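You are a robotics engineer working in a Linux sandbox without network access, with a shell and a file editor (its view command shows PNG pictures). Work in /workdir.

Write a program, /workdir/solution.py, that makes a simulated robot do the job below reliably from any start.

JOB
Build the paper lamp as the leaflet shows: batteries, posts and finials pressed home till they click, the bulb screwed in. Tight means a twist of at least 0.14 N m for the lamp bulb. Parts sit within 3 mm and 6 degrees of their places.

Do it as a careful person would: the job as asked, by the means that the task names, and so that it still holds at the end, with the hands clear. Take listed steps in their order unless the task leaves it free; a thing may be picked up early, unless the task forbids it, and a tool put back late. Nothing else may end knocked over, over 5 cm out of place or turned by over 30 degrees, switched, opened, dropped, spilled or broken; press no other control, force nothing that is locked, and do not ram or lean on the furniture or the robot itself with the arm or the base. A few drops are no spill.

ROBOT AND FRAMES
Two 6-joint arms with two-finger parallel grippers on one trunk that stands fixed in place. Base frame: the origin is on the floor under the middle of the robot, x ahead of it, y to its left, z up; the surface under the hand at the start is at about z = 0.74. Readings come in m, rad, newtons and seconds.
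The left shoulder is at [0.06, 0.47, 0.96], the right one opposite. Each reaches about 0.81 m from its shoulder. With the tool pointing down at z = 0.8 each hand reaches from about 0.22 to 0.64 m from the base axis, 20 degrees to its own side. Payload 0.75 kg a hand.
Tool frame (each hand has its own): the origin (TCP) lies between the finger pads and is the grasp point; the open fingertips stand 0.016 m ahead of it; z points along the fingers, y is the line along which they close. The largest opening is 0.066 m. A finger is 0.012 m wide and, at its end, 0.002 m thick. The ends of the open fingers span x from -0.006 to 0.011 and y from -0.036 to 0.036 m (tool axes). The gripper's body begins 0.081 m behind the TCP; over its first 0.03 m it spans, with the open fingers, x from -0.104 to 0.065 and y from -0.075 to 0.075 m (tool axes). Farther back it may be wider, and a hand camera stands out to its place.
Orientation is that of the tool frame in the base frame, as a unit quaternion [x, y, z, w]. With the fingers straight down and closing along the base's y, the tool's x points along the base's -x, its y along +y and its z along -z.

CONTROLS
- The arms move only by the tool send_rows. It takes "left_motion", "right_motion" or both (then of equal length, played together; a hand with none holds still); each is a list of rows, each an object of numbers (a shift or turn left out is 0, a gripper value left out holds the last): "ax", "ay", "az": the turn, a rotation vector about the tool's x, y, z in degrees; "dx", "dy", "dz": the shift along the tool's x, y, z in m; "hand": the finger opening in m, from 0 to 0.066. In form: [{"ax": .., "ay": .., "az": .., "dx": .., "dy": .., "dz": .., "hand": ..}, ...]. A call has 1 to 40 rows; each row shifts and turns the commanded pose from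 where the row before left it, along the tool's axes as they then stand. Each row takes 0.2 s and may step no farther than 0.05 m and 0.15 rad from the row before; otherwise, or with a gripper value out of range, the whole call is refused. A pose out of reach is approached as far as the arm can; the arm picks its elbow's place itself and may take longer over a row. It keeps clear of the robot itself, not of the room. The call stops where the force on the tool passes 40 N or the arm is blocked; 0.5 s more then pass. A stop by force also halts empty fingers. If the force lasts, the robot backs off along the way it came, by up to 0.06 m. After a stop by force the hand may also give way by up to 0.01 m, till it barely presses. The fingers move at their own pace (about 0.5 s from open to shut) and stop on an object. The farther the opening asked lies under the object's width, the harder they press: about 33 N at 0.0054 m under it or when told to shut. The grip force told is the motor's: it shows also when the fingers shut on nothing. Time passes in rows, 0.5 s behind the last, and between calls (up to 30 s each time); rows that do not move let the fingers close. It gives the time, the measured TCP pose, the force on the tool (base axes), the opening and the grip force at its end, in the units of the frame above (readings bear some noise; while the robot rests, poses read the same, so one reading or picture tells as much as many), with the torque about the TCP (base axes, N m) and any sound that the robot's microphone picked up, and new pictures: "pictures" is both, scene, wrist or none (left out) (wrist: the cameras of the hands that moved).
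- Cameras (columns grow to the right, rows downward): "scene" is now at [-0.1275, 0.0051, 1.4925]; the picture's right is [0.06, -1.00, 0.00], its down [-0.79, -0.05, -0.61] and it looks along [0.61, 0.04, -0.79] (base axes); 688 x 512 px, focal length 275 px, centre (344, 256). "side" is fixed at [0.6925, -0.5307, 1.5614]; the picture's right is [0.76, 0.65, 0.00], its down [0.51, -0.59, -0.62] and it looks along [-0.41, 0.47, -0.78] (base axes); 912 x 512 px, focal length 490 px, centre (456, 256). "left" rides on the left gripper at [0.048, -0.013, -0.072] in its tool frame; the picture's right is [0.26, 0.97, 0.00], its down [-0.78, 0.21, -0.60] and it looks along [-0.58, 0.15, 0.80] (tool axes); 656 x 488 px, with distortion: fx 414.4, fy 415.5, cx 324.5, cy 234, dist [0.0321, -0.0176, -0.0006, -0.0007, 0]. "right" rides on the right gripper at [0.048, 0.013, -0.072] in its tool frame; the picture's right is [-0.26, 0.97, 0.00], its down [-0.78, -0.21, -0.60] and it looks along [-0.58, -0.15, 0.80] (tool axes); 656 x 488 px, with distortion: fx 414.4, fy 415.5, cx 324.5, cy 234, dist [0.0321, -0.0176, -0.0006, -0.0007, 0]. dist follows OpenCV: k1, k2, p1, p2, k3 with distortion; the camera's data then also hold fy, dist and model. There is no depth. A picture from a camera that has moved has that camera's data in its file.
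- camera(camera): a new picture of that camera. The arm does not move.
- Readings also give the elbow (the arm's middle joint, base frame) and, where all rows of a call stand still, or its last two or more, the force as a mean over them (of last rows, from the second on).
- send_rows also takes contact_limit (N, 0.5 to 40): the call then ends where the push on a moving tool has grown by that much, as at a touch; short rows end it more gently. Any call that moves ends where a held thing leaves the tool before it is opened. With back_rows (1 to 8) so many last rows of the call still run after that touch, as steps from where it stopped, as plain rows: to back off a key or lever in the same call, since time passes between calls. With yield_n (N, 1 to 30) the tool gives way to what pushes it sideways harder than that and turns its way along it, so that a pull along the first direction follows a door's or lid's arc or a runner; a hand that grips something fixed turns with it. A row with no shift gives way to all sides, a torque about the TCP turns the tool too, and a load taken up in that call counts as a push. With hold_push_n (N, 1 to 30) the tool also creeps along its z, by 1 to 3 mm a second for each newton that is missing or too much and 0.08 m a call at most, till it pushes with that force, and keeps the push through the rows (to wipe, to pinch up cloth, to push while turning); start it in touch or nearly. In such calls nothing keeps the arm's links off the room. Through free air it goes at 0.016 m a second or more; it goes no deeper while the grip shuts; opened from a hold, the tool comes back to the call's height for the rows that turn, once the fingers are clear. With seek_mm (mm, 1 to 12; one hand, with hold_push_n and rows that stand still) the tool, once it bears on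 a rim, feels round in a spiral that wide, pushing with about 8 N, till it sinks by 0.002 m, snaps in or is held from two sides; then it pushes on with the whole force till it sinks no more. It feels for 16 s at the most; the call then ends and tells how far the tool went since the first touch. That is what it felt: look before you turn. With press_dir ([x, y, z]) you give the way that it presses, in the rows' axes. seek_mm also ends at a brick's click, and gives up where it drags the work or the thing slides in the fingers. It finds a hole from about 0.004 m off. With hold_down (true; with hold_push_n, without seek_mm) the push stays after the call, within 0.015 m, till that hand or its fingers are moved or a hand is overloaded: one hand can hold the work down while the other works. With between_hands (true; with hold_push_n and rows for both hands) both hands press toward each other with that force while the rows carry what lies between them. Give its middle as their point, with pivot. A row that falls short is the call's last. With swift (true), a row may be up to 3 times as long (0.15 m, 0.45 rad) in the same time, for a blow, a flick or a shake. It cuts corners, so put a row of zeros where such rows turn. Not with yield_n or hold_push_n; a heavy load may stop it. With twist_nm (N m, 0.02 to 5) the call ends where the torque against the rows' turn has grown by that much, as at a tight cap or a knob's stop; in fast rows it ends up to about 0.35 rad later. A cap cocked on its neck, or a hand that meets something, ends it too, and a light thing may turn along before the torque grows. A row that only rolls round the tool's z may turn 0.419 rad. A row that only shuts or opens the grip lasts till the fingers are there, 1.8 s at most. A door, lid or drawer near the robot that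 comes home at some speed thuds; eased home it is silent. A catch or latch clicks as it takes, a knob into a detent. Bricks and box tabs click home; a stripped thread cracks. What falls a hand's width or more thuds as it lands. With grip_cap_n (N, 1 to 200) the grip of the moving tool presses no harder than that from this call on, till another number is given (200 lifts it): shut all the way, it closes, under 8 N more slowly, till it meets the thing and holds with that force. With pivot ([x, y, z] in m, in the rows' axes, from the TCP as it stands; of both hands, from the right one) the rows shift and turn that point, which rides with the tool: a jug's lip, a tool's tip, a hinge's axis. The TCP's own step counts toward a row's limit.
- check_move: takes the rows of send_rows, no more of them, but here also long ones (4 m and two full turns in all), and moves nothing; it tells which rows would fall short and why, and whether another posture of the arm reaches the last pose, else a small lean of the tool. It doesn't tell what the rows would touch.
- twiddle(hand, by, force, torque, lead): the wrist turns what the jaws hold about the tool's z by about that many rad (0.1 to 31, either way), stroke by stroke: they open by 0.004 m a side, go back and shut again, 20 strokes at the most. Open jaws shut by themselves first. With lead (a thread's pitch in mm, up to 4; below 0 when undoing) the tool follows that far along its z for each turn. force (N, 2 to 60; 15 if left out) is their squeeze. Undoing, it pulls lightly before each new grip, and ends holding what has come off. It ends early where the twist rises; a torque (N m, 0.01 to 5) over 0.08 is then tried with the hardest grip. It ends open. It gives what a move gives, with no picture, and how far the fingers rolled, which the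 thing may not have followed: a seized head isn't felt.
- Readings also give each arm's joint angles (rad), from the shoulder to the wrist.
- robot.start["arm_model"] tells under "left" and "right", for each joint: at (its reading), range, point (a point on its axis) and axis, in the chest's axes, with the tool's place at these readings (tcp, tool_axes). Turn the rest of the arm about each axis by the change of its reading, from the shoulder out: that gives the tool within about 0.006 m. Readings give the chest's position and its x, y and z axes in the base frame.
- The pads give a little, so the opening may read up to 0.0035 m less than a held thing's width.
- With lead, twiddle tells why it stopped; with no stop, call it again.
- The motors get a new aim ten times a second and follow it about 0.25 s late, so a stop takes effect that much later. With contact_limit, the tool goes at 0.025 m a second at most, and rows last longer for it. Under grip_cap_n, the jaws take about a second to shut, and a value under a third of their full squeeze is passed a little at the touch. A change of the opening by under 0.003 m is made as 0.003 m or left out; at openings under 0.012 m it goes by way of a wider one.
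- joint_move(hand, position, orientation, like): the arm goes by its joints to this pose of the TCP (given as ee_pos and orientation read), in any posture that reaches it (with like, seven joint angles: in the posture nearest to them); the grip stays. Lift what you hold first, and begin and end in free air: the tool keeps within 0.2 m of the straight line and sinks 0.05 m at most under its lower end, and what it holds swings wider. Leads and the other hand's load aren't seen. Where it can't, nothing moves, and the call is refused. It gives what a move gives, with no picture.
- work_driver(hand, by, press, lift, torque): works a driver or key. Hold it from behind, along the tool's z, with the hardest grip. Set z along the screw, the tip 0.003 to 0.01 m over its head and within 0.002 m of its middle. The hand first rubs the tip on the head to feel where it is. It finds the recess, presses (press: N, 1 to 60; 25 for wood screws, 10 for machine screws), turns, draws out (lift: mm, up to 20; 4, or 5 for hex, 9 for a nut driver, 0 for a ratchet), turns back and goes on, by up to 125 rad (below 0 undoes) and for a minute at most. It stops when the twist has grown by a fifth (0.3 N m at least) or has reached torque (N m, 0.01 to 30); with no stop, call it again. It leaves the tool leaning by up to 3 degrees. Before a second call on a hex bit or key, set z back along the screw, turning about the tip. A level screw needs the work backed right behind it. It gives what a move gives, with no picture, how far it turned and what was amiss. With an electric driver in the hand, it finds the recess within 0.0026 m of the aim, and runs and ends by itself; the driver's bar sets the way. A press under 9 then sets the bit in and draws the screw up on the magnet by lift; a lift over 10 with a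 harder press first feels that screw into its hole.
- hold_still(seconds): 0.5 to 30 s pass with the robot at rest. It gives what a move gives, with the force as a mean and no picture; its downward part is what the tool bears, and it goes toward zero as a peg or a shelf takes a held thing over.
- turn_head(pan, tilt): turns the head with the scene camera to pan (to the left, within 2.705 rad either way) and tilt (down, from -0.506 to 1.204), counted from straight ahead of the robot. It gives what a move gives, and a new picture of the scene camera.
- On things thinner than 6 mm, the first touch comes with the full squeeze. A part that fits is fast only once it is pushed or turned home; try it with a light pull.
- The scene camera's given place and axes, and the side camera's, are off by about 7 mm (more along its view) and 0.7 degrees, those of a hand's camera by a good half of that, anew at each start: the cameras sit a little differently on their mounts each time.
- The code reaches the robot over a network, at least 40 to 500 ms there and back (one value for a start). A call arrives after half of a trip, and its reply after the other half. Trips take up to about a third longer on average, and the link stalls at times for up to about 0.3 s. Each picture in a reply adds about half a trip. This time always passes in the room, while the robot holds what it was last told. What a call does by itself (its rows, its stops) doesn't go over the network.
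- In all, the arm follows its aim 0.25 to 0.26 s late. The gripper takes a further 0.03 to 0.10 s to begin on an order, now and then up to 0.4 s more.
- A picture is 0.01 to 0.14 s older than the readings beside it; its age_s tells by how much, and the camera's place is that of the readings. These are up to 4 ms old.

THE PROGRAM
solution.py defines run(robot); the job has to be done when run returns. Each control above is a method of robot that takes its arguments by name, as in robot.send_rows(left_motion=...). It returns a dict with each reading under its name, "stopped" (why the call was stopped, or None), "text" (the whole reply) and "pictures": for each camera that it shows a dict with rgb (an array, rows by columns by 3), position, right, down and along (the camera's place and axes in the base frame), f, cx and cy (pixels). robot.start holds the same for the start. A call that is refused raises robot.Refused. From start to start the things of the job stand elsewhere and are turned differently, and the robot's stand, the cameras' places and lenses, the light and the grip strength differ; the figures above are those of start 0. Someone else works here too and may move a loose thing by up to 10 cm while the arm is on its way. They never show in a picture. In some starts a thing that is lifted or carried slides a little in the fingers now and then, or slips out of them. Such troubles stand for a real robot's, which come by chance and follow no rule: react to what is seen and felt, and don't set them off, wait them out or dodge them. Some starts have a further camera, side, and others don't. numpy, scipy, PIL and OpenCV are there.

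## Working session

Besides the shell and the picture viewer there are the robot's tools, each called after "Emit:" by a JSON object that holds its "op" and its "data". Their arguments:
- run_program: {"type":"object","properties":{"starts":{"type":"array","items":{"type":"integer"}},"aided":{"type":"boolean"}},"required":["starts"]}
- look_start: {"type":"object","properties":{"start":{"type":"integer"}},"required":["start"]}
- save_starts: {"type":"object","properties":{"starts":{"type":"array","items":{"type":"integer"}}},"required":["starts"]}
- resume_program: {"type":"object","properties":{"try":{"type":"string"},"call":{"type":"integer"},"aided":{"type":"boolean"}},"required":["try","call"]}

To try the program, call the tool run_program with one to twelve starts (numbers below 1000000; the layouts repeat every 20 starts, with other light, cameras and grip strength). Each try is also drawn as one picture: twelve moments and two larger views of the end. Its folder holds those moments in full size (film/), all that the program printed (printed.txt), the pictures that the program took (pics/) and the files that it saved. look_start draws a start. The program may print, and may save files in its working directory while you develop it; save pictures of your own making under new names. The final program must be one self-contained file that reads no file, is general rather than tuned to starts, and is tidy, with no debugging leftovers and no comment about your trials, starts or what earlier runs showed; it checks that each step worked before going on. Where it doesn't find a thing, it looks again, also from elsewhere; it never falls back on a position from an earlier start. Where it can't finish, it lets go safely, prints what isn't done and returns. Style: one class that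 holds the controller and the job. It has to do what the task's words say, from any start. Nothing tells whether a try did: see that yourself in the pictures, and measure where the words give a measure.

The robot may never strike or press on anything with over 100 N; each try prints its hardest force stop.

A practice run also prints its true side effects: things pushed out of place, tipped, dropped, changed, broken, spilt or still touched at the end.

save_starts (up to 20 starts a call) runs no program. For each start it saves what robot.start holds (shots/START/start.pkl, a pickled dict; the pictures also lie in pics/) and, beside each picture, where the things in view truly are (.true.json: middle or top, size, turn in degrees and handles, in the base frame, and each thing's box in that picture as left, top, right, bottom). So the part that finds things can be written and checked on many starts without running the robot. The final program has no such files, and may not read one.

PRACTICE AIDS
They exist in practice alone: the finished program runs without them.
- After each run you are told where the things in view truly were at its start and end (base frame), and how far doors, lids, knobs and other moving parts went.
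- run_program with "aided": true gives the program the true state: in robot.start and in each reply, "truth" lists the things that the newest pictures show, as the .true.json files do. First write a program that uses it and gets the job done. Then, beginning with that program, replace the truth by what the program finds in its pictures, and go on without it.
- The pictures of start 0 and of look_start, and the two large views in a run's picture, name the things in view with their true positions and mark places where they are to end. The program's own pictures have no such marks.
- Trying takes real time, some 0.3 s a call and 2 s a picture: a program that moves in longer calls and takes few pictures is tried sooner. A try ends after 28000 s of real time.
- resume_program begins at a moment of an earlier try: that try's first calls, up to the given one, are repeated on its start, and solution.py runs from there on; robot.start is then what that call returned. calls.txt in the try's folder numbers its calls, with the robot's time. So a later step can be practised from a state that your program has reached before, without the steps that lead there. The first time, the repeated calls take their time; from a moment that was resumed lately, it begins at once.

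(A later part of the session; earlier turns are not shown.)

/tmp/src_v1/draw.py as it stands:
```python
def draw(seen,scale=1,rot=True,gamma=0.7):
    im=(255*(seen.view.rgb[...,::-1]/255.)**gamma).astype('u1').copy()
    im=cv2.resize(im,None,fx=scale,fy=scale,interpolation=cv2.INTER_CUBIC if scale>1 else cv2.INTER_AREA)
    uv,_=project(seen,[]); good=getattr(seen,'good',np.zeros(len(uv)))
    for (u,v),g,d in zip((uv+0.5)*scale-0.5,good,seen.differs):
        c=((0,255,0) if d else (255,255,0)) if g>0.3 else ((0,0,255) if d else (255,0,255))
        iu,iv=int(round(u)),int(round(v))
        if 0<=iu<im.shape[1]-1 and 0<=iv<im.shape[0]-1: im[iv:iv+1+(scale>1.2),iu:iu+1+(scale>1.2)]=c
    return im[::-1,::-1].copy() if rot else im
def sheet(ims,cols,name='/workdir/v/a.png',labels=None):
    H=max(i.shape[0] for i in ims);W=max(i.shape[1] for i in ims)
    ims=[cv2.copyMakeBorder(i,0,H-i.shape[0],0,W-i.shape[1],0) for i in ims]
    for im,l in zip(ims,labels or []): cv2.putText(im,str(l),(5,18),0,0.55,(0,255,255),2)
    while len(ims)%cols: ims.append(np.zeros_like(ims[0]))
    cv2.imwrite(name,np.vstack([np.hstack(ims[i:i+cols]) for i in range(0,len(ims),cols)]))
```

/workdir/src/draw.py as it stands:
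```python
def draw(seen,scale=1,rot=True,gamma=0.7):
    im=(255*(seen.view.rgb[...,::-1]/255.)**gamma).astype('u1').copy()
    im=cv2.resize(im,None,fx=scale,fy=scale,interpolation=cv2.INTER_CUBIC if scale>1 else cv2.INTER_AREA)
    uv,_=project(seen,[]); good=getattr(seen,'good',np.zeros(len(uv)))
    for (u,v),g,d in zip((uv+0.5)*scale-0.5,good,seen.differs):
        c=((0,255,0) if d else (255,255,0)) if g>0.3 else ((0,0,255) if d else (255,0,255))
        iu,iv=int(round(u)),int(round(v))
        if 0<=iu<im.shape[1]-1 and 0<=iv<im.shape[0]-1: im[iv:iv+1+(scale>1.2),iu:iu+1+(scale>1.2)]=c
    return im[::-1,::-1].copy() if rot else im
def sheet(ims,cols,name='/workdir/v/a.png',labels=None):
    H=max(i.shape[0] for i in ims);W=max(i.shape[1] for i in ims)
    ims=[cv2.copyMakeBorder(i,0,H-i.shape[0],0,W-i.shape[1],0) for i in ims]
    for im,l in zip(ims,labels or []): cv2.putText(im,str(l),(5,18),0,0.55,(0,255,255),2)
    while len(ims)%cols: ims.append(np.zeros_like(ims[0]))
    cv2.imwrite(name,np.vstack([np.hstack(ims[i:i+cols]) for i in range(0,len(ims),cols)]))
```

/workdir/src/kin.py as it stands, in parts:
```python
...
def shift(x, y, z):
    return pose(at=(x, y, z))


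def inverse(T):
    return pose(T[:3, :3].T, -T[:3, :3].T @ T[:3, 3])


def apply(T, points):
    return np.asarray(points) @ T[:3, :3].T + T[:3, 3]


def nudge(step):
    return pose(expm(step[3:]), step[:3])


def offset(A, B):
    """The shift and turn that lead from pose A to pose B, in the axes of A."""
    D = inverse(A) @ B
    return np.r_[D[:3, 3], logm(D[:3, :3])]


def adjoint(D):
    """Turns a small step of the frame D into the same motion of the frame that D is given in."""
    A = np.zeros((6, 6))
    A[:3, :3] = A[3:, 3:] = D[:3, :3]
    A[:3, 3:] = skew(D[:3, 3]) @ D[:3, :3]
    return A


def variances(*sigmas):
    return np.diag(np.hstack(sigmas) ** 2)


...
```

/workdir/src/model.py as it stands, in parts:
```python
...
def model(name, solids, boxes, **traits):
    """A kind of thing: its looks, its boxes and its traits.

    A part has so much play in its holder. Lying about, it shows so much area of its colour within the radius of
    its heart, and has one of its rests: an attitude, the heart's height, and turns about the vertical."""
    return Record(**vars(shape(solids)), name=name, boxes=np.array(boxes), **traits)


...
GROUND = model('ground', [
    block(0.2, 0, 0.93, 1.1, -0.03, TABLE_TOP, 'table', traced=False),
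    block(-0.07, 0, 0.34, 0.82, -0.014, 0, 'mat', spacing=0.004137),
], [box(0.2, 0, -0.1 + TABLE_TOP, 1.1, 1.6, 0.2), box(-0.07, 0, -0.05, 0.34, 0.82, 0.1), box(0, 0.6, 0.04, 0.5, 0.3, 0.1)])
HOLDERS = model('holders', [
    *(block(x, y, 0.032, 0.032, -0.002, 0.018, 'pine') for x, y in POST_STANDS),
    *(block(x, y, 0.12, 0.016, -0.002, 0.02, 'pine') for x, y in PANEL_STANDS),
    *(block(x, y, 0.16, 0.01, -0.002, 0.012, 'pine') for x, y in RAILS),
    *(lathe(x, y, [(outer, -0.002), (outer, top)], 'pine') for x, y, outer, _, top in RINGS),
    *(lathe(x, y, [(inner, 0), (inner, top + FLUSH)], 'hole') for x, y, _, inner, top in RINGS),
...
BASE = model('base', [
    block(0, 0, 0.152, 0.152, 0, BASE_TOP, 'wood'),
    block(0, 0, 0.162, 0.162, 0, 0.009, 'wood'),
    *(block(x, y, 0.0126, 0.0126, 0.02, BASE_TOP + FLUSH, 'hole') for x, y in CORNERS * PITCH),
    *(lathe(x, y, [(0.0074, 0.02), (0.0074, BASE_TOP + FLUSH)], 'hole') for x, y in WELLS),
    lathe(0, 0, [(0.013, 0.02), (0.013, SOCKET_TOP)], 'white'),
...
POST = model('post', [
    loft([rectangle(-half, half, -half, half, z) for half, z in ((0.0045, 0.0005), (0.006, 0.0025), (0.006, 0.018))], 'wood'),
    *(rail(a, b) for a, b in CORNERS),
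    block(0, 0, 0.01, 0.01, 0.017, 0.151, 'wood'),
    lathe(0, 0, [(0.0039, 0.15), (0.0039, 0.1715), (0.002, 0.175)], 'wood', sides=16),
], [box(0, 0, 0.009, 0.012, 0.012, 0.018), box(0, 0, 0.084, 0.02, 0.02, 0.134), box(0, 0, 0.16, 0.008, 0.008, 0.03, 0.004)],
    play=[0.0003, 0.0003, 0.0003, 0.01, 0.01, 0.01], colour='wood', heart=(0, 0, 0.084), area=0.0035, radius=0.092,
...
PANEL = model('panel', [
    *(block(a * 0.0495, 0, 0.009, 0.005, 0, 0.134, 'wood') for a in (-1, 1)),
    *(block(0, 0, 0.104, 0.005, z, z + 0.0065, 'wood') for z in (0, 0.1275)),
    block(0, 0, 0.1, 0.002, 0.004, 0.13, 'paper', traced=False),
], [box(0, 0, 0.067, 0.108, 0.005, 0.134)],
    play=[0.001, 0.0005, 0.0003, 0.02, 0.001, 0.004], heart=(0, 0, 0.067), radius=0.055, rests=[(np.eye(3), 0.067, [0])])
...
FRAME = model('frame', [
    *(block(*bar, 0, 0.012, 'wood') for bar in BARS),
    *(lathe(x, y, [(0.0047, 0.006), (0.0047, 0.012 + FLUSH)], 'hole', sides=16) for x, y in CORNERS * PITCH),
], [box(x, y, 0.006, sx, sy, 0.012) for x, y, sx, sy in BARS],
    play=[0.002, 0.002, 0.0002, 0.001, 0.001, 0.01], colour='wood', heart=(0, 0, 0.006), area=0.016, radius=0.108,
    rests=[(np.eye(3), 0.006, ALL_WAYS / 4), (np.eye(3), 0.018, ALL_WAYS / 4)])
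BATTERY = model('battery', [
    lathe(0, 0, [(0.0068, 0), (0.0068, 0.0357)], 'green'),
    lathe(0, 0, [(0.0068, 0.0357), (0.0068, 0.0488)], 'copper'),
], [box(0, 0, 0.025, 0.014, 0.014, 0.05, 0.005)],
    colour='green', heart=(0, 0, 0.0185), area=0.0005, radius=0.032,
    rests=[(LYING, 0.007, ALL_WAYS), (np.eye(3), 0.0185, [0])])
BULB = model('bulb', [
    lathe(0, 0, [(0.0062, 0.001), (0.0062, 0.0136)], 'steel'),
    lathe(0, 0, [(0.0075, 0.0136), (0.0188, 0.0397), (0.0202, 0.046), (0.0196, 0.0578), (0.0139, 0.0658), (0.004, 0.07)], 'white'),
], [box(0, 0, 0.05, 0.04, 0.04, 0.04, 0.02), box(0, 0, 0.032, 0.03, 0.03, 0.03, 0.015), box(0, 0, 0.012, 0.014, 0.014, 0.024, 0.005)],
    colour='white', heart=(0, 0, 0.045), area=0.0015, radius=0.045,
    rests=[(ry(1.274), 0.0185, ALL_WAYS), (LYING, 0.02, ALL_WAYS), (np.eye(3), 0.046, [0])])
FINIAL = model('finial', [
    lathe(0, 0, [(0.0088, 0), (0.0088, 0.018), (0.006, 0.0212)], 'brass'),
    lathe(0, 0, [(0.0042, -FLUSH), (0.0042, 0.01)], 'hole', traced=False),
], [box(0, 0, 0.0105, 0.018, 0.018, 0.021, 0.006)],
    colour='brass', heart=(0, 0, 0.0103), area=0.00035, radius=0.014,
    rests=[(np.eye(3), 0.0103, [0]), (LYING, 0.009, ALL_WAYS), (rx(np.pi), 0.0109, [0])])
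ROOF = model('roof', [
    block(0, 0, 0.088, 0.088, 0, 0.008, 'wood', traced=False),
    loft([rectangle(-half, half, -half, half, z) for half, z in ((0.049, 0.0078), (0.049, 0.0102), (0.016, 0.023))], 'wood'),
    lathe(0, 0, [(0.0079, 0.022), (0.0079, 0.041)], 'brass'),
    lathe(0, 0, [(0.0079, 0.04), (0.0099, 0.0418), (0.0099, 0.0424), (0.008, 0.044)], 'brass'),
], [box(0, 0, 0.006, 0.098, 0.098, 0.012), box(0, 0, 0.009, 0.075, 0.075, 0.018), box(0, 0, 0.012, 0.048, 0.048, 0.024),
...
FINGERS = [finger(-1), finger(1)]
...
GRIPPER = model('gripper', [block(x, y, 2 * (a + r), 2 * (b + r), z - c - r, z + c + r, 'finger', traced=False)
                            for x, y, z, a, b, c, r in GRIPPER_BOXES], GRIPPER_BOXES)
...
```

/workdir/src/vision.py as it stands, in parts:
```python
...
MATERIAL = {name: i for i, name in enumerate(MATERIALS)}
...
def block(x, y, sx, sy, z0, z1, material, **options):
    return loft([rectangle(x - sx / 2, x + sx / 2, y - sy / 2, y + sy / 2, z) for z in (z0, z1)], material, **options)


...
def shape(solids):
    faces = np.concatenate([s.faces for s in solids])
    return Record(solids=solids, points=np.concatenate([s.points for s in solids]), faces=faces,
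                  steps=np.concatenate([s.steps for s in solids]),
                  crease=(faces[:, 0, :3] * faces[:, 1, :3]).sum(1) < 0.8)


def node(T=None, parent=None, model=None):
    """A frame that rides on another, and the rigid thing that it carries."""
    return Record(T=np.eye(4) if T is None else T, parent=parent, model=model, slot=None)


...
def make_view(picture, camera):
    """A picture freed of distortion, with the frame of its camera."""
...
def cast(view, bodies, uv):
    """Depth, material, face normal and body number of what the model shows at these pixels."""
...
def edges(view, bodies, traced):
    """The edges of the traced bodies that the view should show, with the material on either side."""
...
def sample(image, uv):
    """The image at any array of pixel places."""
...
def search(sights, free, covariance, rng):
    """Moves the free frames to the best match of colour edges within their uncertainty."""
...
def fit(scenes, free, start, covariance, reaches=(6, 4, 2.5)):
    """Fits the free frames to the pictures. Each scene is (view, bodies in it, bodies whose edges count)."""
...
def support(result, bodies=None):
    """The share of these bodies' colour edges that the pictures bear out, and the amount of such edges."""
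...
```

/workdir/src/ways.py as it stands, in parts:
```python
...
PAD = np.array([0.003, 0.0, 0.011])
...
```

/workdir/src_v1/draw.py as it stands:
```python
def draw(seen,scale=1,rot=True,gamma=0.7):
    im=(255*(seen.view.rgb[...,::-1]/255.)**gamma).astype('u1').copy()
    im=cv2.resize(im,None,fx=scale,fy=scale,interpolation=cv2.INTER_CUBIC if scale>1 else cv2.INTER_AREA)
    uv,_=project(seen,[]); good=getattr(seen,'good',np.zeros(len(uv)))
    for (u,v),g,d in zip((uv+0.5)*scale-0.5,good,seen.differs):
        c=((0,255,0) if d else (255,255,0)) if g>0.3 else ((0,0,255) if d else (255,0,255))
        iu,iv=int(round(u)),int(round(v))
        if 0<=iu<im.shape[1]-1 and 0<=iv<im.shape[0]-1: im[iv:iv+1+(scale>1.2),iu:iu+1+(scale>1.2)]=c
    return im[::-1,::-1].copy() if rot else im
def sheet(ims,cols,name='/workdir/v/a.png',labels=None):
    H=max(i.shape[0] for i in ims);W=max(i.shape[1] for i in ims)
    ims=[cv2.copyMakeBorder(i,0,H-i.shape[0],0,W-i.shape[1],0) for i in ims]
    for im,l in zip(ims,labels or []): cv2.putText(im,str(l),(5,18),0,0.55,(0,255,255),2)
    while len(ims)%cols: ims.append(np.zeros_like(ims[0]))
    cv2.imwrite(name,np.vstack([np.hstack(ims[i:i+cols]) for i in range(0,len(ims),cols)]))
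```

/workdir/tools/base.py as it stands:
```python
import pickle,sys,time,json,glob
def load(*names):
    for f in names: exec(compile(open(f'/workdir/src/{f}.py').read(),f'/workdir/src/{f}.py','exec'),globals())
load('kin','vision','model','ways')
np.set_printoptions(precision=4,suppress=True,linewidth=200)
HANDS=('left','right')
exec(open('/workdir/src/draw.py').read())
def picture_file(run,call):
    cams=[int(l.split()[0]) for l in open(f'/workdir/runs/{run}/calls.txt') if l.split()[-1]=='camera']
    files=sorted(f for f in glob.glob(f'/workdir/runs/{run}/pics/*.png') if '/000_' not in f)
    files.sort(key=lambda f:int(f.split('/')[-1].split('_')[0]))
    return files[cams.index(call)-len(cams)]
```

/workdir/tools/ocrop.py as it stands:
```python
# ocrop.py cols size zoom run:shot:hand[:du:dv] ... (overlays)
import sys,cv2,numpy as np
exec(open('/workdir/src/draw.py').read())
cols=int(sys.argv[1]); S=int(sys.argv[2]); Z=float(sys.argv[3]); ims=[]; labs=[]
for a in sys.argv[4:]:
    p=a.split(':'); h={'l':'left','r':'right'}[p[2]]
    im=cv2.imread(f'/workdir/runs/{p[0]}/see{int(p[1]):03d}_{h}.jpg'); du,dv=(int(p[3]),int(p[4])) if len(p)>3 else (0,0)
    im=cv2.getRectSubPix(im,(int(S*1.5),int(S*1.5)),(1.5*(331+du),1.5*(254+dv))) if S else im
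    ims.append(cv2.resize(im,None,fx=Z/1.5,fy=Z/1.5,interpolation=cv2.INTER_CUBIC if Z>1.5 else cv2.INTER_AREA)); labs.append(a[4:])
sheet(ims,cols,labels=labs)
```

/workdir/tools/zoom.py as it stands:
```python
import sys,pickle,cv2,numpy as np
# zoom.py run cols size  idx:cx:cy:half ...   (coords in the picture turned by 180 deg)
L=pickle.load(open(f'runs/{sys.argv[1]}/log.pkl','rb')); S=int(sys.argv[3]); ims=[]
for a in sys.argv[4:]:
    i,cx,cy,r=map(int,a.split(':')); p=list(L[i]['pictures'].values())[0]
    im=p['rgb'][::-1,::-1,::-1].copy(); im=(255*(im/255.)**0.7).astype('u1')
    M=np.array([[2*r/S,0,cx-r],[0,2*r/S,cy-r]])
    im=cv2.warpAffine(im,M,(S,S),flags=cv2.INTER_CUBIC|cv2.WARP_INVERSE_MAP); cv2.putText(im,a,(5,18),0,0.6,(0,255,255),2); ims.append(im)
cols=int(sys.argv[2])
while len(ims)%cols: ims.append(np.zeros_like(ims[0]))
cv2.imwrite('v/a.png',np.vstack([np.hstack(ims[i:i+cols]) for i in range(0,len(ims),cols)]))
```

```bash
cd /workdir && cat > /tmp/q.py <<'E'
exec(open('/workdir/tools/base.py').read())
# zoom on the focus part: args run:shot:hand:kindname[:index]
run_items=sys.argv[3:]; S=float(sys.argv[2]); ims=[];labs=[]
for a in run_items:
    run,shot,h,name=a.split(':')[:4]; L=[e for e in pickle.load(open(f'/workdir/runs/{run}/log.pkl','rb')) if e.get('shot')==int(shot)][0]
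    v=[v for v in L['views'] if v['h'][0]==h][0]
    tools=[T for n,T in v['bodies'] if n=='gripper']
    T=min([T for n,T in v['bodies'] if n==name],key=lambda T:min(np.linalg.norm(apply(T,globals()[name.upper()].heart)-G[:3,3]) for G in tools))
    z=float(a.split(':')[4]) if len(a.split(':'))>4 else 0.005
    p=apply(inverse(v['C']),apply(T,(0,0,z))); uv=p[:2]/p[2]*415+[324,233.5]
    im=cv2.imread(f"/workdir/runs/{run}/see{int(shot):03d}_{v['h']}.jpg")[::-1,::-1].copy(); r=int(1.5*S*1e-3*415/p[2])
    c=cv2.resize(cv2.getRectSubPix(im,(r,r),tuple(map(float,1.5*uv))),(380,380),interpolation=cv2.INTER_CUBIC)
    up=v['C'][2,:2]; 
    ims.append(c[::-1,::-1].copy() if up[1]>0 else c); labs.append(a[9:]+f' {p[2]:.2f}')
sheet(ims,int(sys.argv[1]),labels=labs)
E
cp /tmp/q.py tools/zoom.py; python3 tools/zoom.py 4 60 015_start107:228:r:finial 015_start107:229:r:finial 015_start107:230:r:finial 015_start107:231:r:finial 015_start107:231:l:finial 015_start107:233:l:finial 015_start107:233:r:finial 015_start107:227:l:finial
```

```text
(no output)
```

View /workdir/v/a.png

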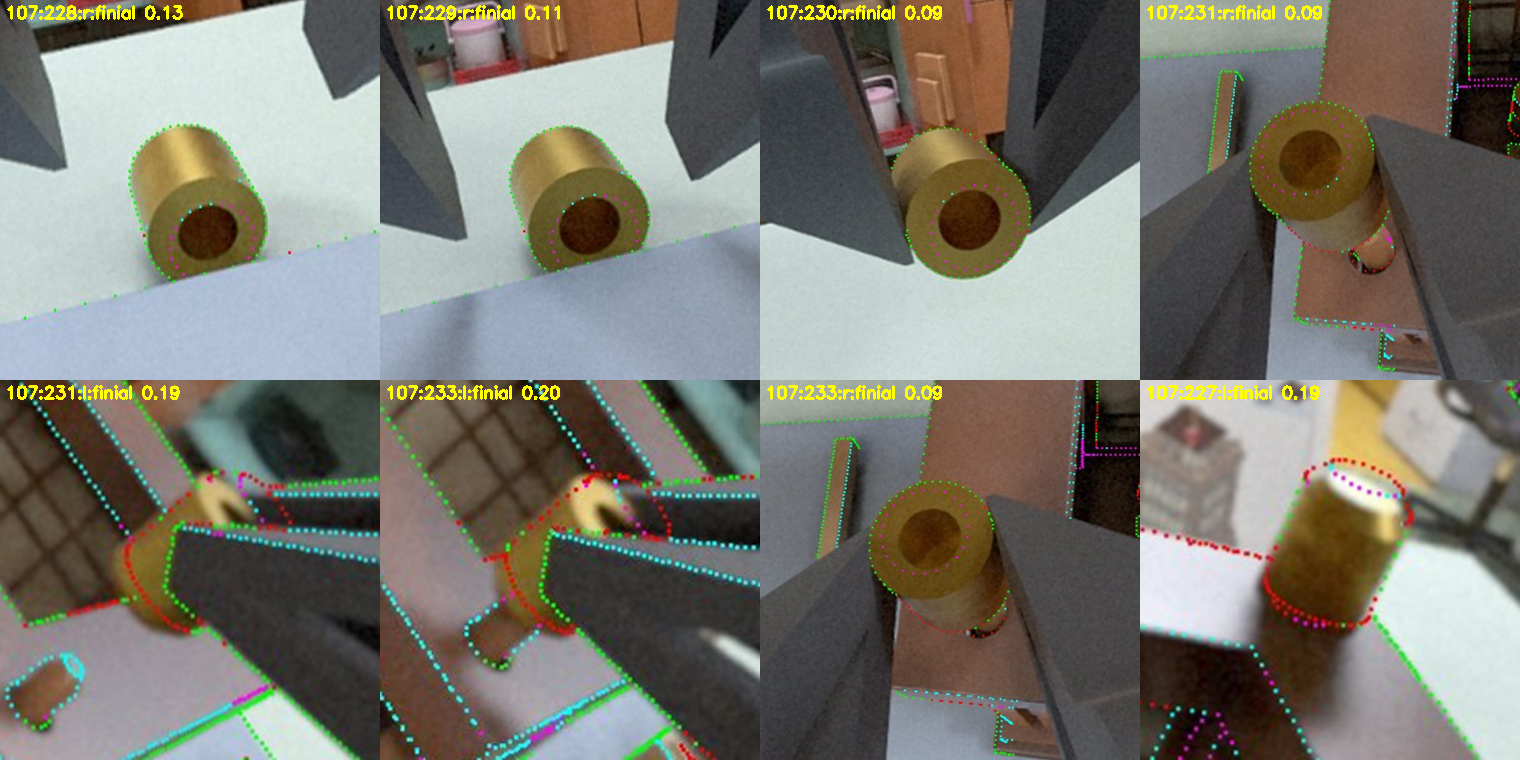

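```bash
cd /workdir && grep -v 'stops so far' runs/015_start100/dev.txt | awk -F'[][ ]' '$2>=355 && $2<=470' | grep -E 'TAKE|STEP| see ' | sed -E 's/ [lr] \[[-0-9., ]*\]//g' | cut -c1-170 | awk 'NR<9 || NR>20'; python3 tools/zoom.py 4 70 015_start100:101:r:post 015_start100:101:l:post 015_start100:104:r:post 015_start100:104:l:post 015_start100:117:r:post 015_start100:117:l:post 015_start100:120:r:post 015_start100:120:l:post
```

```text
[356 588] see 89 0.78/861 post 0.86/150 [-0.6, 0.0, -0.0, -0.9, 8.2, -0.2]
[361 592] see 90 0.80/1191 post 0.95/192 [-0.2, 0.3, -0.1, -7.4, -9.2, -30.3]
[361 592] TAKE post [-0.155   0.2801  0.0011] left z [-0.7174  0.     -0.6967] at [-0.0029  0.      0.0672] put_in 3.753
[365 614] see 91 0.70/397 post 0.67/130 [0.0, 0.1, -0.0, 0.4, -0.3, -0.5]
[367 616] see 92 0.50/271 post 0.39/108 [0.0, 0.0, 0.0, 0.5, -0.2, 0.6]
[372 622] see 93 0.58/135 post 0.62/63 [-0.7, -0.0, -0.1, -5.4, -7.4, -6.2]
[372 622] STEP put_in left 1.958
[377 634] see 94 0.73/983 post 0.68/80 [-8.4, -0.0, 0.1, 0.8, 1.1, -2.2]
[419 668] see 107 0.72/945 post 0.59/84 [-0.1, 0.0, 0.2, 0.6, 1.1, -0.7]
[422 671] see 108 0.72/895 post 0.65/76 [0.6, 0.1, -0.3, 0.9, -15.9, -0.4]
[426 675] see 109 0.71/892 post 0.64/74 [-0.4, 0.0, -0.1, 0.0, 5.1, -0.4]
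[429 677] see 110 0.70/964 post 0.59/85 [0.2, 0.0, -0.0, 0.2, -0.9, -0.2]
[432 678] see 111 0.71/955 post 0.57/85 [-0.1, -0.0, 0.0, -0.1, 0.3, -0.3]
[432 678] see 112 0.73/946 post 0.79/77 [-1.0, 0.7, 0.4, 0.3, -0.2, -13.3]
[435 682] see 113 0.72/931 post 0.75/71 [-0.1, 0.2, 0.4, 2.0, -5.6, -1.8]
[438 684] see 114 0.73/957 post 0.80/63 [-0.1, 0.1, -0.0, 1.0, -3.2, 0.4]
[438 684] STEP put_in left -2.307
[445 708] see 115 0.66/1214 post 0.18/125 [1.6, -0.0, -0.9, -0.1, -4.3, -0.6]
[445 708] see 116 0.80/1217 post 0.78/172 [0.3, -0.3, -0.3, -3.1, 0.8, 8.7]
[448 710] see 117 0.79/1110 post 0.70/125 [0.1, -0.1, -0.2, -0.7, -0.9, 1.4]
[451 714] see 118 0.79/1085 post 0.72/127 [0.8, -0.1, 0.1, -0.8, -9.9, 0.6]
[455 718] see 119 0.77/1034 post 0.66/145 [-5.2, -0.1, 0.2, -1.5, 78.9, 1.1]
[458 720] see 120 0.76/969 post 0.68/120 [-0.0, 0.1, 0.1, 1.3, 1.1, 0.8]
[462 723] see 121 0.77/962 post 0.69/119 [-1.0, -0.1, 0.3, -0.4, 16.7, 1.2]
[467 728] see 122 0.76/1260 post 0.74/134 [1.0, -0.4, 1.1, -12.4, -4.6, 4.1]
```

View /workdir/v/a.png

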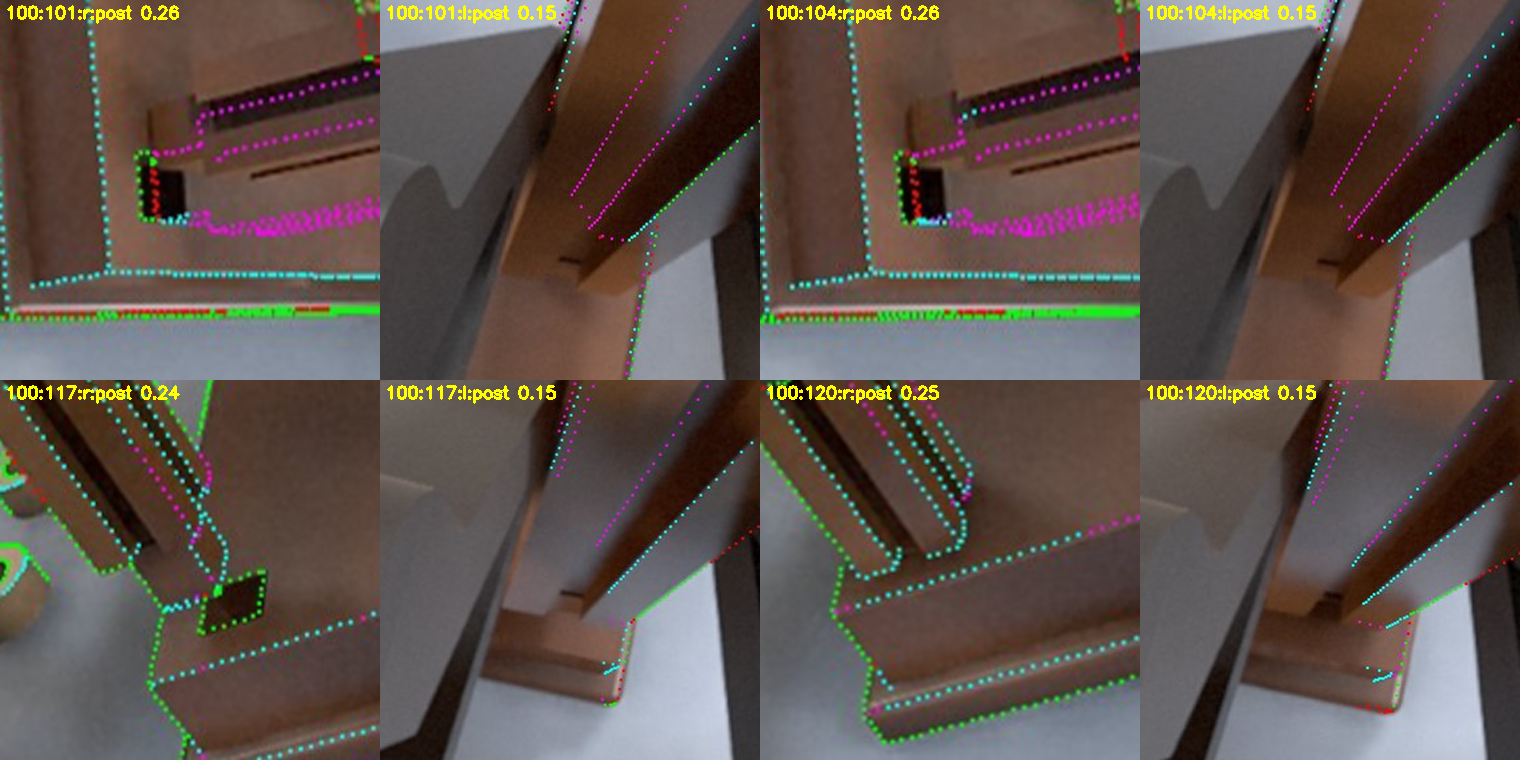

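```bash
cd /workdir && python3 tools/ocrop.py 3 0 0.8 015_start100:92:l 015_start100:93:l 015_start100:94:l 015_start100:94:r 015_start100:101:r 015_start100:116:r
```

```text
(no output)
```

View /workdir/v/a.png

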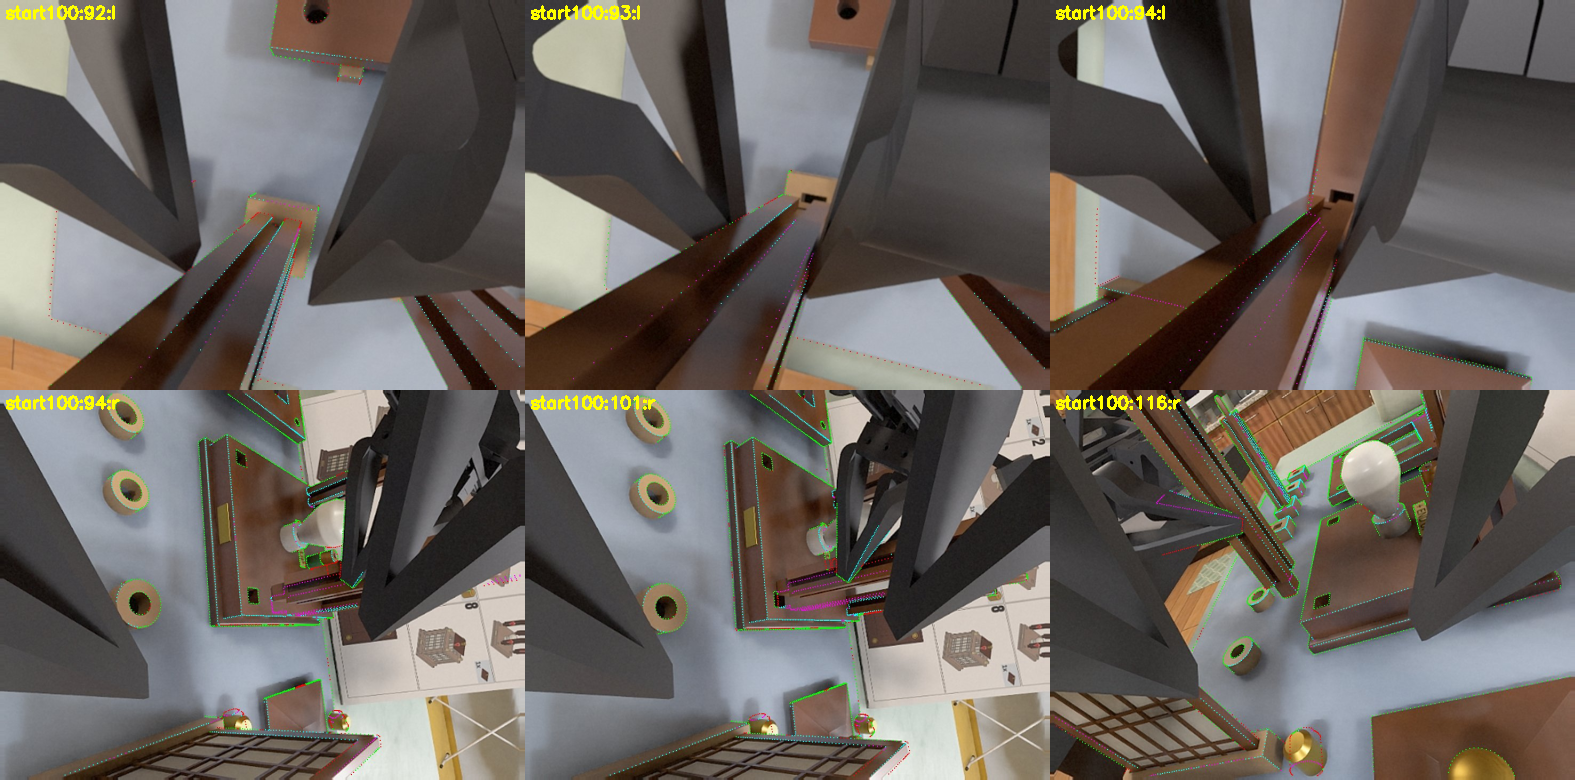

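```bash
cd /workdir && ls runs/015_start100/pics | head -5; cat runs/015_start100/pics/$(ls runs/015_start100/pics | grep json | sed -n 20p); cat > tools/replay.py <<'E'
# replay helpers: shots(run) -> log entries; scene_of(run,entry,view_index) -> view,bodies
exec(open('/workdir/tools/base.py').read())
KINDS={k.name:k for k in (GROUND,HOLDERS,BASE,POST,PANEL,FRAME,BATTERY,BULB,FINIAL,ROOF,GRIPPER)}
def shots(run): return {e['shot']:e for e in pickle.load(open(f'/workdir/runs/{run}/log.pkl','rb')) if 'shot' in e}
def scene_of(run,v):
    f=picture_file(run,v['call']); j=json.load(open(f.replace('.png','.json'))); j['rgb']=cv2.imread(f)[...,::-1]
    view=make_view(j,node(v['C'].copy())); bodies=[]; k=0; g=0
    for n,T in v['bodies']:
        if n=='finger': bodies.append(node(T.copy(),None,FINGERS[k%2])); k+=1
        elif n=='gripper':
            if HANDS[g]!=v['h']: bodies.append(node(T.copy(),None,GRIPPER))
            g+=1
        else: bodies.append(node(T.copy(),None,KINDS[n]))
    return view,bodies
def grid_of(view,bodies,step=3):
    grid=np.stack(np.meshgrid(*(np.arange(1.0,n-1,step) for n in view.size)),-1)
    d,m,_,o=cast(view,bodies,grid.reshape(-1,2)); s=grid.shape[:2]
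    return sample(view.tone,grid),m.reshape(s),o.reshape(s),d.reshape(s)
E
python3 - <<'E'
import re
p='/workdir/src/vision.py'; s=open(p).read()
s=s.replace("""    'pine':""","""    'groove': ((0.74, -0.07, -1.4), (0.26, 0.04, 0.4)),
    'pine':""",1); open(p,'w').write(s)
p='/workdir/src/model.py'; s=open(p).read()
s=s.replace("""    block(0, 0, 0.01, 0.01, 0.017, 0.151, 'wood'),
""","""    block(0, 0, 0.01, 0.01, 0.017, 0.151, 'wood'),
    *(block(0, 0, *sides, 0.018, 0.14, 'groove', traced=False) for sides in ((0.0194, 0.0056), (0.0056, 0.0194))),
""",1); open(p,'w').write(s)
E
cat > /tmp/q.py <<'E'
exec(open('/workdir/tools/replay.py').read())
for s in (100,105,107,108,109,117):
    run=f'015_start{s}'; S=shots(run); D=[];G=[]
    for k in list(S)[3:130:4]:
        for v in S[k]['views']:
            view,bodies=scene_of(run,v); tone,m,o,d=grid_of(view,bodies,2)
            mat=m==MATERIAL['mat']
            for i,b in enumerate(bodies):
                if b.model is POST:
                    g=cv2.erode(((o==i)&(m==MATERIAL['groove'])).astype('u1'),np.ones((2,2)))>0; w=cv2.erode(((o==i)&(m==MATERIAL['wood'])).astype('u1'),np.ones((2,2)))>0
                    if g.sum()>40 and w.sum()>40:
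                        D.append(np.median(tone[g],0)-np.median(tone[w],0))
                        if mat.sum()>600: G.append(np.median(tone[g],0)-np.median(tone[mat],0))
    D=np.array(D);G=np.array(G); print(s,len(D),'diff',np.percentile(D,[10,50,90],0).T.round(2).tolist(),'abs',np.median(G,0).round(2),G.std(0).round(2))
E
python3 /tmp/q.py
```

```text
000_left.json
000_left.png
000_right.json
000_right.png
000_scene.json
{"position": [0.4772, -0.1847, 0.9887], "right": [-0.7599, -0.4451, -0.4737], "down": [-0.6475, 0.5829, 0.4909], "along": [0.0576, 0.6798, -0.7311], "f": 414.4, "cx": 324.5, "cy": 234.0, "fy": 415.5, "dist": [0.0321, -0.0176, -0.0006, -0.0007, 0], "model": "radial", "age_s": 0.027}100 41 diff [[-0.53, -0.03, 0.28], [-0.14, -0.03, 0.04], [-1.28, -0.85, 1.06]] abs [ 0.92 -0.07 -1.68] [0.27 0.07 0.63]
105 42 diff [[-0.2, 0.09, 0.43], [-0.2, -0.08, 0.03], [-1.41, -1.23, -0.59]] abs [ 1.14 -0.1  -2.28] [0.28 0.08 0.41]
107 57 diff [[-0.3, 0.1, 0.33], [-0.2, -0.05, 0.01], [-1.25, -1.0, -0.58]] abs [ 1.   -0.08 -1.96] [0.28 0.07 0.38]
108 38 diff [[-0.18, 0.05, 0.53], [-0.17, -0.07, 0.03], [-1.63, -1.12, -0.68]] abs [ 1.17 -0.1  -1.99] [0.3  0.07 0.48]
109 39 diff [[-0.26, 0.11, 0.39], [-0.16, -0.06, 0.03], [-1.48, -1.01, -0.39]] abs [ 1.21 -0.08 -2.14] [0.32 0.08 0.55]
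117 17 diff [[-0.27, -0.16, 0.09], [-0.15, -0.08, -0.04], [-1.41, -1.13, -0.36]] abs [ 0.99 -0.08 -2.17] [0.2  0.05 0.3 ]
```

```bash
cd /workdir && python3 - <<'E'
p='/workdir/src/vision.py'; s=open(p).read()
s=s.replace("""    'groove': ((0.74, -0.07, -1.4), (0.26, 0.04, 0.4)),
""",""); open(p,'w').write(s)
p='/workdir/src/model.py'; s=open(p).read()
s=s.replace("0.14, 'groove'","0.14, 'hole'"); open(p,'w').write(s)
E
cat > /tmp/q.py <<'E'
exec(open('/workdir/tools/replay.py').read())
def held(e,name):
    B=e['views'][0]['bodies']; tools=[T for n,T in B if n=='gripper']
    d,i,g=min((np.linalg.norm((inverse(T)@G)[:2,3]),i,g) for i,(n,T) in enumerate(B) if n==name for g,G in enumerate(tools))
    return i,g,tools[g],B[i][1],d
rng=np.random.default_rng(0); ims=[]
for s in (100,105,107,108,109,117):
  run=f'015_start{s}'; S=shots(run)
  for k in S:
    if k<2 or len(S[k]['views'])<2 or len(S[k-1]['views'])>1: continue
    i,g,G,T,d=held(S[k],'post'); i0,g0,G0,T0,d0=held(S[k-1],'post')
    if d>0.015 or d0>0.015 or T[2,3]<0.04: continue
    rel=inverse(G0)@T0; A=adjoint(inverse(rel)@shift(*PAD)); cov=A@variances(0.003,0.0005,0.003,0.008,0.06,0.008)@A.T
    sc=[scene_of(run,v) for v in S[k]['views']]; out=[]
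    for trial in range(5):
        p=node(G@rel@nudge(rng.multivariate_normal(np.zeros(6),cov)*(trial>0)),None,POST); st=p.T.copy()
        scenes=[(view,[b for b in bodies if not np.allclose(b.T,T)]+[p],[p]) for view,bodies in sc]
        search([edges(*x) for x in scenes],[p],cov,rng); r=fit(scenes,[p],[st],cov)
        out.append('%s %.2f/%d'%((offset(T,p.T)[:3]*1e3).round(1),*support(r)))
    print(s,k,(offset(T,G@rel)[:3]*1e3).round(1),' | '.join(out))
E
python3 /tmp/q.py
```

```text
100 76 [-0.   0.1 -0.3] [-0.2 -0.1  0.1] 0.71/328 | [-0.1  0.1  0.3] 0.80/246 | [ 0.   0.1 -0.1] 0.69/320 | [-0.1  0.1  0.1] 0.81/246 | [-0.3  0.1  0. ] 0.81/247
100 85 [ 0.1 -0.1 -0. ] [ 0.1 -0.1  0.2] 0.65/174 | [ 0.3 -0.2 -0. ] 0.60/173 | [0.1 0.1 0. ] 0.65/176 | [ 0.1 -0.2  0.1] 0.65/173 | [ 0.  -0.1 -3.9] 0.64/176
100 135 [-0.2 -0.1 -3.8] [-0.2 -0.  -0.5] 0.69/322 | [-0.2  0.   0.4] 0.68/327 | [-0.3 -0.   0.5] 0.68/328 | [ 1.   0.6 -5.1] 0.62/328 | [-0.5 -0.1 -0.3] 0.67/322
105 74 [-0.   0.5  0. ] [ 0.  -0.   0.1] 0.74/238 | [0.3 0.  0. ] 0.72/238 | [-0.1  0.1  0.1] 0.70/250 | [-0.1 -0.1  0.2] 0.74/248 | [0.  0.2 0. ] 0.71/244
105 83 [-7.6 -0.2 -1.2] [0.2 0.7 0.5] 0.79/373 | [0.2 0.7 0.8] 0.79/375 | [ 0.1  0.6 -1.1] 0.77/375 | [0.2 0.9 0.5] 0.77/376 | [0.1 0.8 0.5] 0.79/376
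105 92 [-0.2  0.2 -1.2] [0.  0.1 0.2] 0.80/363 | [-0.   0.1  0.6] 0.79/358 | [0.  0.2 0.4] 0.80/363 | [ 0.  -0.1  0.1] 0.80/365 | [ 0.   0.1 -3. ] 0.78/365
105 101 [ 0.1  0.2 -0.8] [0.2 0.2 0. ] 0.76/288 | [0.2 0.1 0. ] 0.72/294 | [ 0.1  0.1 -0. ] 0.75/288 | [-0.5 -0.2 -0.1] 0.75/292 | [-0.2 -0.1  0. ] 0.72/295
107 65 [-0.4 -1.6  0.2] [0. 0. 0.] 0.76/392 | [-0.1 -0.2  0. ] 0.70/358 | [ 0.  -0.   0.1] 0.76/406 | [-0.1 -0.   0.1] 0.74/403 | [-0. -0.  0.] 0.75/397
107 79 [-0.3  0.1 -1.6] [-0.  -0.2 -0.1] 0.67/272 | [-0.2  0.2 -0.2] 0.65/273 | [ 0.1 -0.4 -0.2] 0.67/276 | [-0.2  0.3  0.1] 0.67/274 | [ 0.1 -0.3 -0.1] 0.68/274
107 96 [-0.5  0.  -2. ] [0.  0.2 0.2] 0.71/291 | [0.1 0.5 0.5] 0.73/292 | [-0.1  0.1  0.1] 0.68/292 | [-0.1 -0.2 -0.8] 0.67/298 | [0.1 0.6 0.2] 0.72/292
107 113 [-0.4  0.  -2.5] [-0.2  0.2  0.7] 0.73/299 | [-0.  -0.1  1. ] 0.71/296 | [ 0.  -0.1 -0. ] 0.73/299 | [-0.1 -0.   0.1] 0.67/308 | [-0.6  0.9  0.9] 0.72/295
108 90 [-0.2  0.2 -0.3] [ 0.1 -0.   0.1] 0.60/255 | [ 0.  -0.   0.6] 0.59/254 | [0.1 0.  0.3] 0.61/242 | [-0.1  0.  -3.2] 0.58/257 | [ 0.1 -0.2  0.3] 0.61/257
108 99 [-0.2 -0.  -0.2] [-0.1  0.3  0.1] 0.69/323 | [ 0.1 -0.3  0.1] 0.69/314 | [-0.1  0.2  0.4] 0.70/315 | [-0.1  0.1  0.1] 0.69/316 | [-0.2  0.5  0.4] 0.71/323
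108 108 [-0.2 -0.   0.1] [0.  0.1 0. ] 0.78/328 | [0.  0.1 0.2] 0.77/326 | [-0.   0.  -0.5] 0.77/333 | [-0.   0.2 -1.8] 0.78/328 | [ 0.1 -0.2  5.1] 0.75/319
108 117 [ 0.1  6.8 -0.3] [-0.2 -0.1 -0.1] 0.79/223 | [-0.2 -0.1 -0.1] 0.79/223 | [-0.7  0.3 -0.6] 0.62/235 | [-0.1 -0.1 -0.2] 0.79/221 | [-0.3 -0.1 -0.4] 0.80/222
109 81 [-0.1  0.2 -0.1] [-0.2  0.1  0. ] 0.84/386 | [-0.3  0.1  0.2] 0.85/389 | [ 0.4 -0.1 -0. ] 0.85/387 | [ 0.1  0.  -0. ] 0.85/385 | [-0.7  0.3  0.3] 0.82/389
109 90 [-0.7 -0.2 -1.4] [-0.1 -0.3 -0.3] 0.77/338 | [-0.1 -0.2 -0. ] 0.76/339 | [-0.2 -0.4 -0.3] 0.77/338 | [-0.2 -0.5 -0.7] 0.77/335 | [-0.3 -0.5 -1. ] 0.75/330
109 99 [-0.8  0.4 -0.1] [-0.   0.1 -0.1] 0.77/370 | [ 0.   0.2 -0.1] 0.74/372 | [-0.   0.2 -0.1] 0.77/372 | [ 0.   0.1 -0.1] 0.75/371 | [-0.1  0.1  5.5] 0.71/355
109 108 [-0.   0.5 -1.4] [-0.3 -0.2 -0.7] 0.60/293 | [-0.4 -0.2 -0.8] 0.60/291 | [-0.3 -0.2 -1.1] 0.62/292 | [-0.  -0.1 -0.6] 0.63/294 | [ 0.2 -0.2 -0.5] 0.61/295
117 76 [ 0.1  0.8 -0.1] [-0.1 -0.  -0.2] 0.83/420 | [-0.1  0.  -0.2] 0.84/420 | [-0.2 -0.2  3.1] 0.76/323 | [-0.2 -0.  -0.1] 0.83/420 | [-0.2 -0.  -0.2] 0.79/324
117 85 [-0.   0.1 -0. ] [ 1.2 -3.5  0.2] 0.58/186 | [ 1.1 -2.9  0.2] 0.61/214 | [ 0.6 -1.7  6.7] 0.52/191 | [ 1.8 -5.6  0.8] 0.58/178 | [ 0.3 -0.6 -8.5] 0.47/190
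117 97 [-0.6  0.7  0. ] [ 0.5 -0.  -0.2] 0.63/217 | [ 0.5  0.2 -3.5] 0.64/239 | [ 0.7 -0.1 -0.2] 0.62/217 | [ 0.2  0.2 -0.5] 0.57/238 | [0.5 0.1 1.7] 0.62/237
117 106 [-0.1  0.7  0.8] [0.3 0.1 0. ] 0.62/257 | [ 0.5  0.  -0. ] 0.57/268 | [ 0.4  0.2 -0. ] 0.63/252 | [ 0.1 -0.  -0. ] 0.56/280 | [0.4 0.1 0.1] 0.63/252
```

```bash
cd /workdir && cat > /tmp/q2.py <<'E'
exec(open('/tmp/q.py').read().split('rng=')[0])
rng=np.random.default_rng(0); ims=[]
for s,k in ((117,85),(100,94)):
    run=f'015_start{s}'; S=shots(run)
    B=S[k]['views'][0]['bodies']; B0=S[k-1]['views'][0]['bodies']
    i=min((np.linalg.norm(apply(T,POST.heart)-G[:3,3]),i,g) for i,(n,T) in enumerate(B) if n=='post' for g,(m,G) in enumerate(B) if m=='gripper'); _,i,g=i
    T=B[i][1]; G=B[g][1]; rel=inverse(B0[g][1])@B0[i][1]
    A=adjoint(inverse(rel)@shift(*PAD)); cov=A@variances(0.003,0.0005,0.003,0.008,0.06,0.008)@A.T
    sc=[scene_of(run,v) for v in S[k]['views']]
    p=node(G@rel,None,POST); st=p.T.copy()
    scenes=[(view,[b for b in bodies if not np.allclose(b.T,T)]+[p],[p]) for view,bodies in sc]
    r0=fit(scenes,[p],[st],cov); print('no search',(offset(st,p.T)*1e3).round(1),support(r0)); p.T=st.copy()
    search([edges(*x) for x in scenes],[p],cov,rng); r=fit(scenes,[p],[st],cov); print('search',(offset(st,p.T)*1e3).round(1),support(r))
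    ims+=[draw(x,1.2) for x in r.sights]
sheet(ims,2)
E
python3 /tmp/q2.py
```

```text
no search [ 1.  -2.7  0.3 -9.2 -3.6  0.4] (np.float64(0.5139151971869089), np.float64(182.0))
search [  1.2  -3.5   0.2 -14.7  -5.1   2. ] (np.float64(0.5625680533634754), np.float64(186.5))
no search [ 0.2 -0.1  0.6 -1.4 -1.6 -3.2] (np.float64(0.569567886510044), np.float64(196.53622501742376))
search [0.1 0.  0.6 9.1 8.1 2.4] (np.float64(0.6710467953957766), np.float64(190.72251411713552))
```

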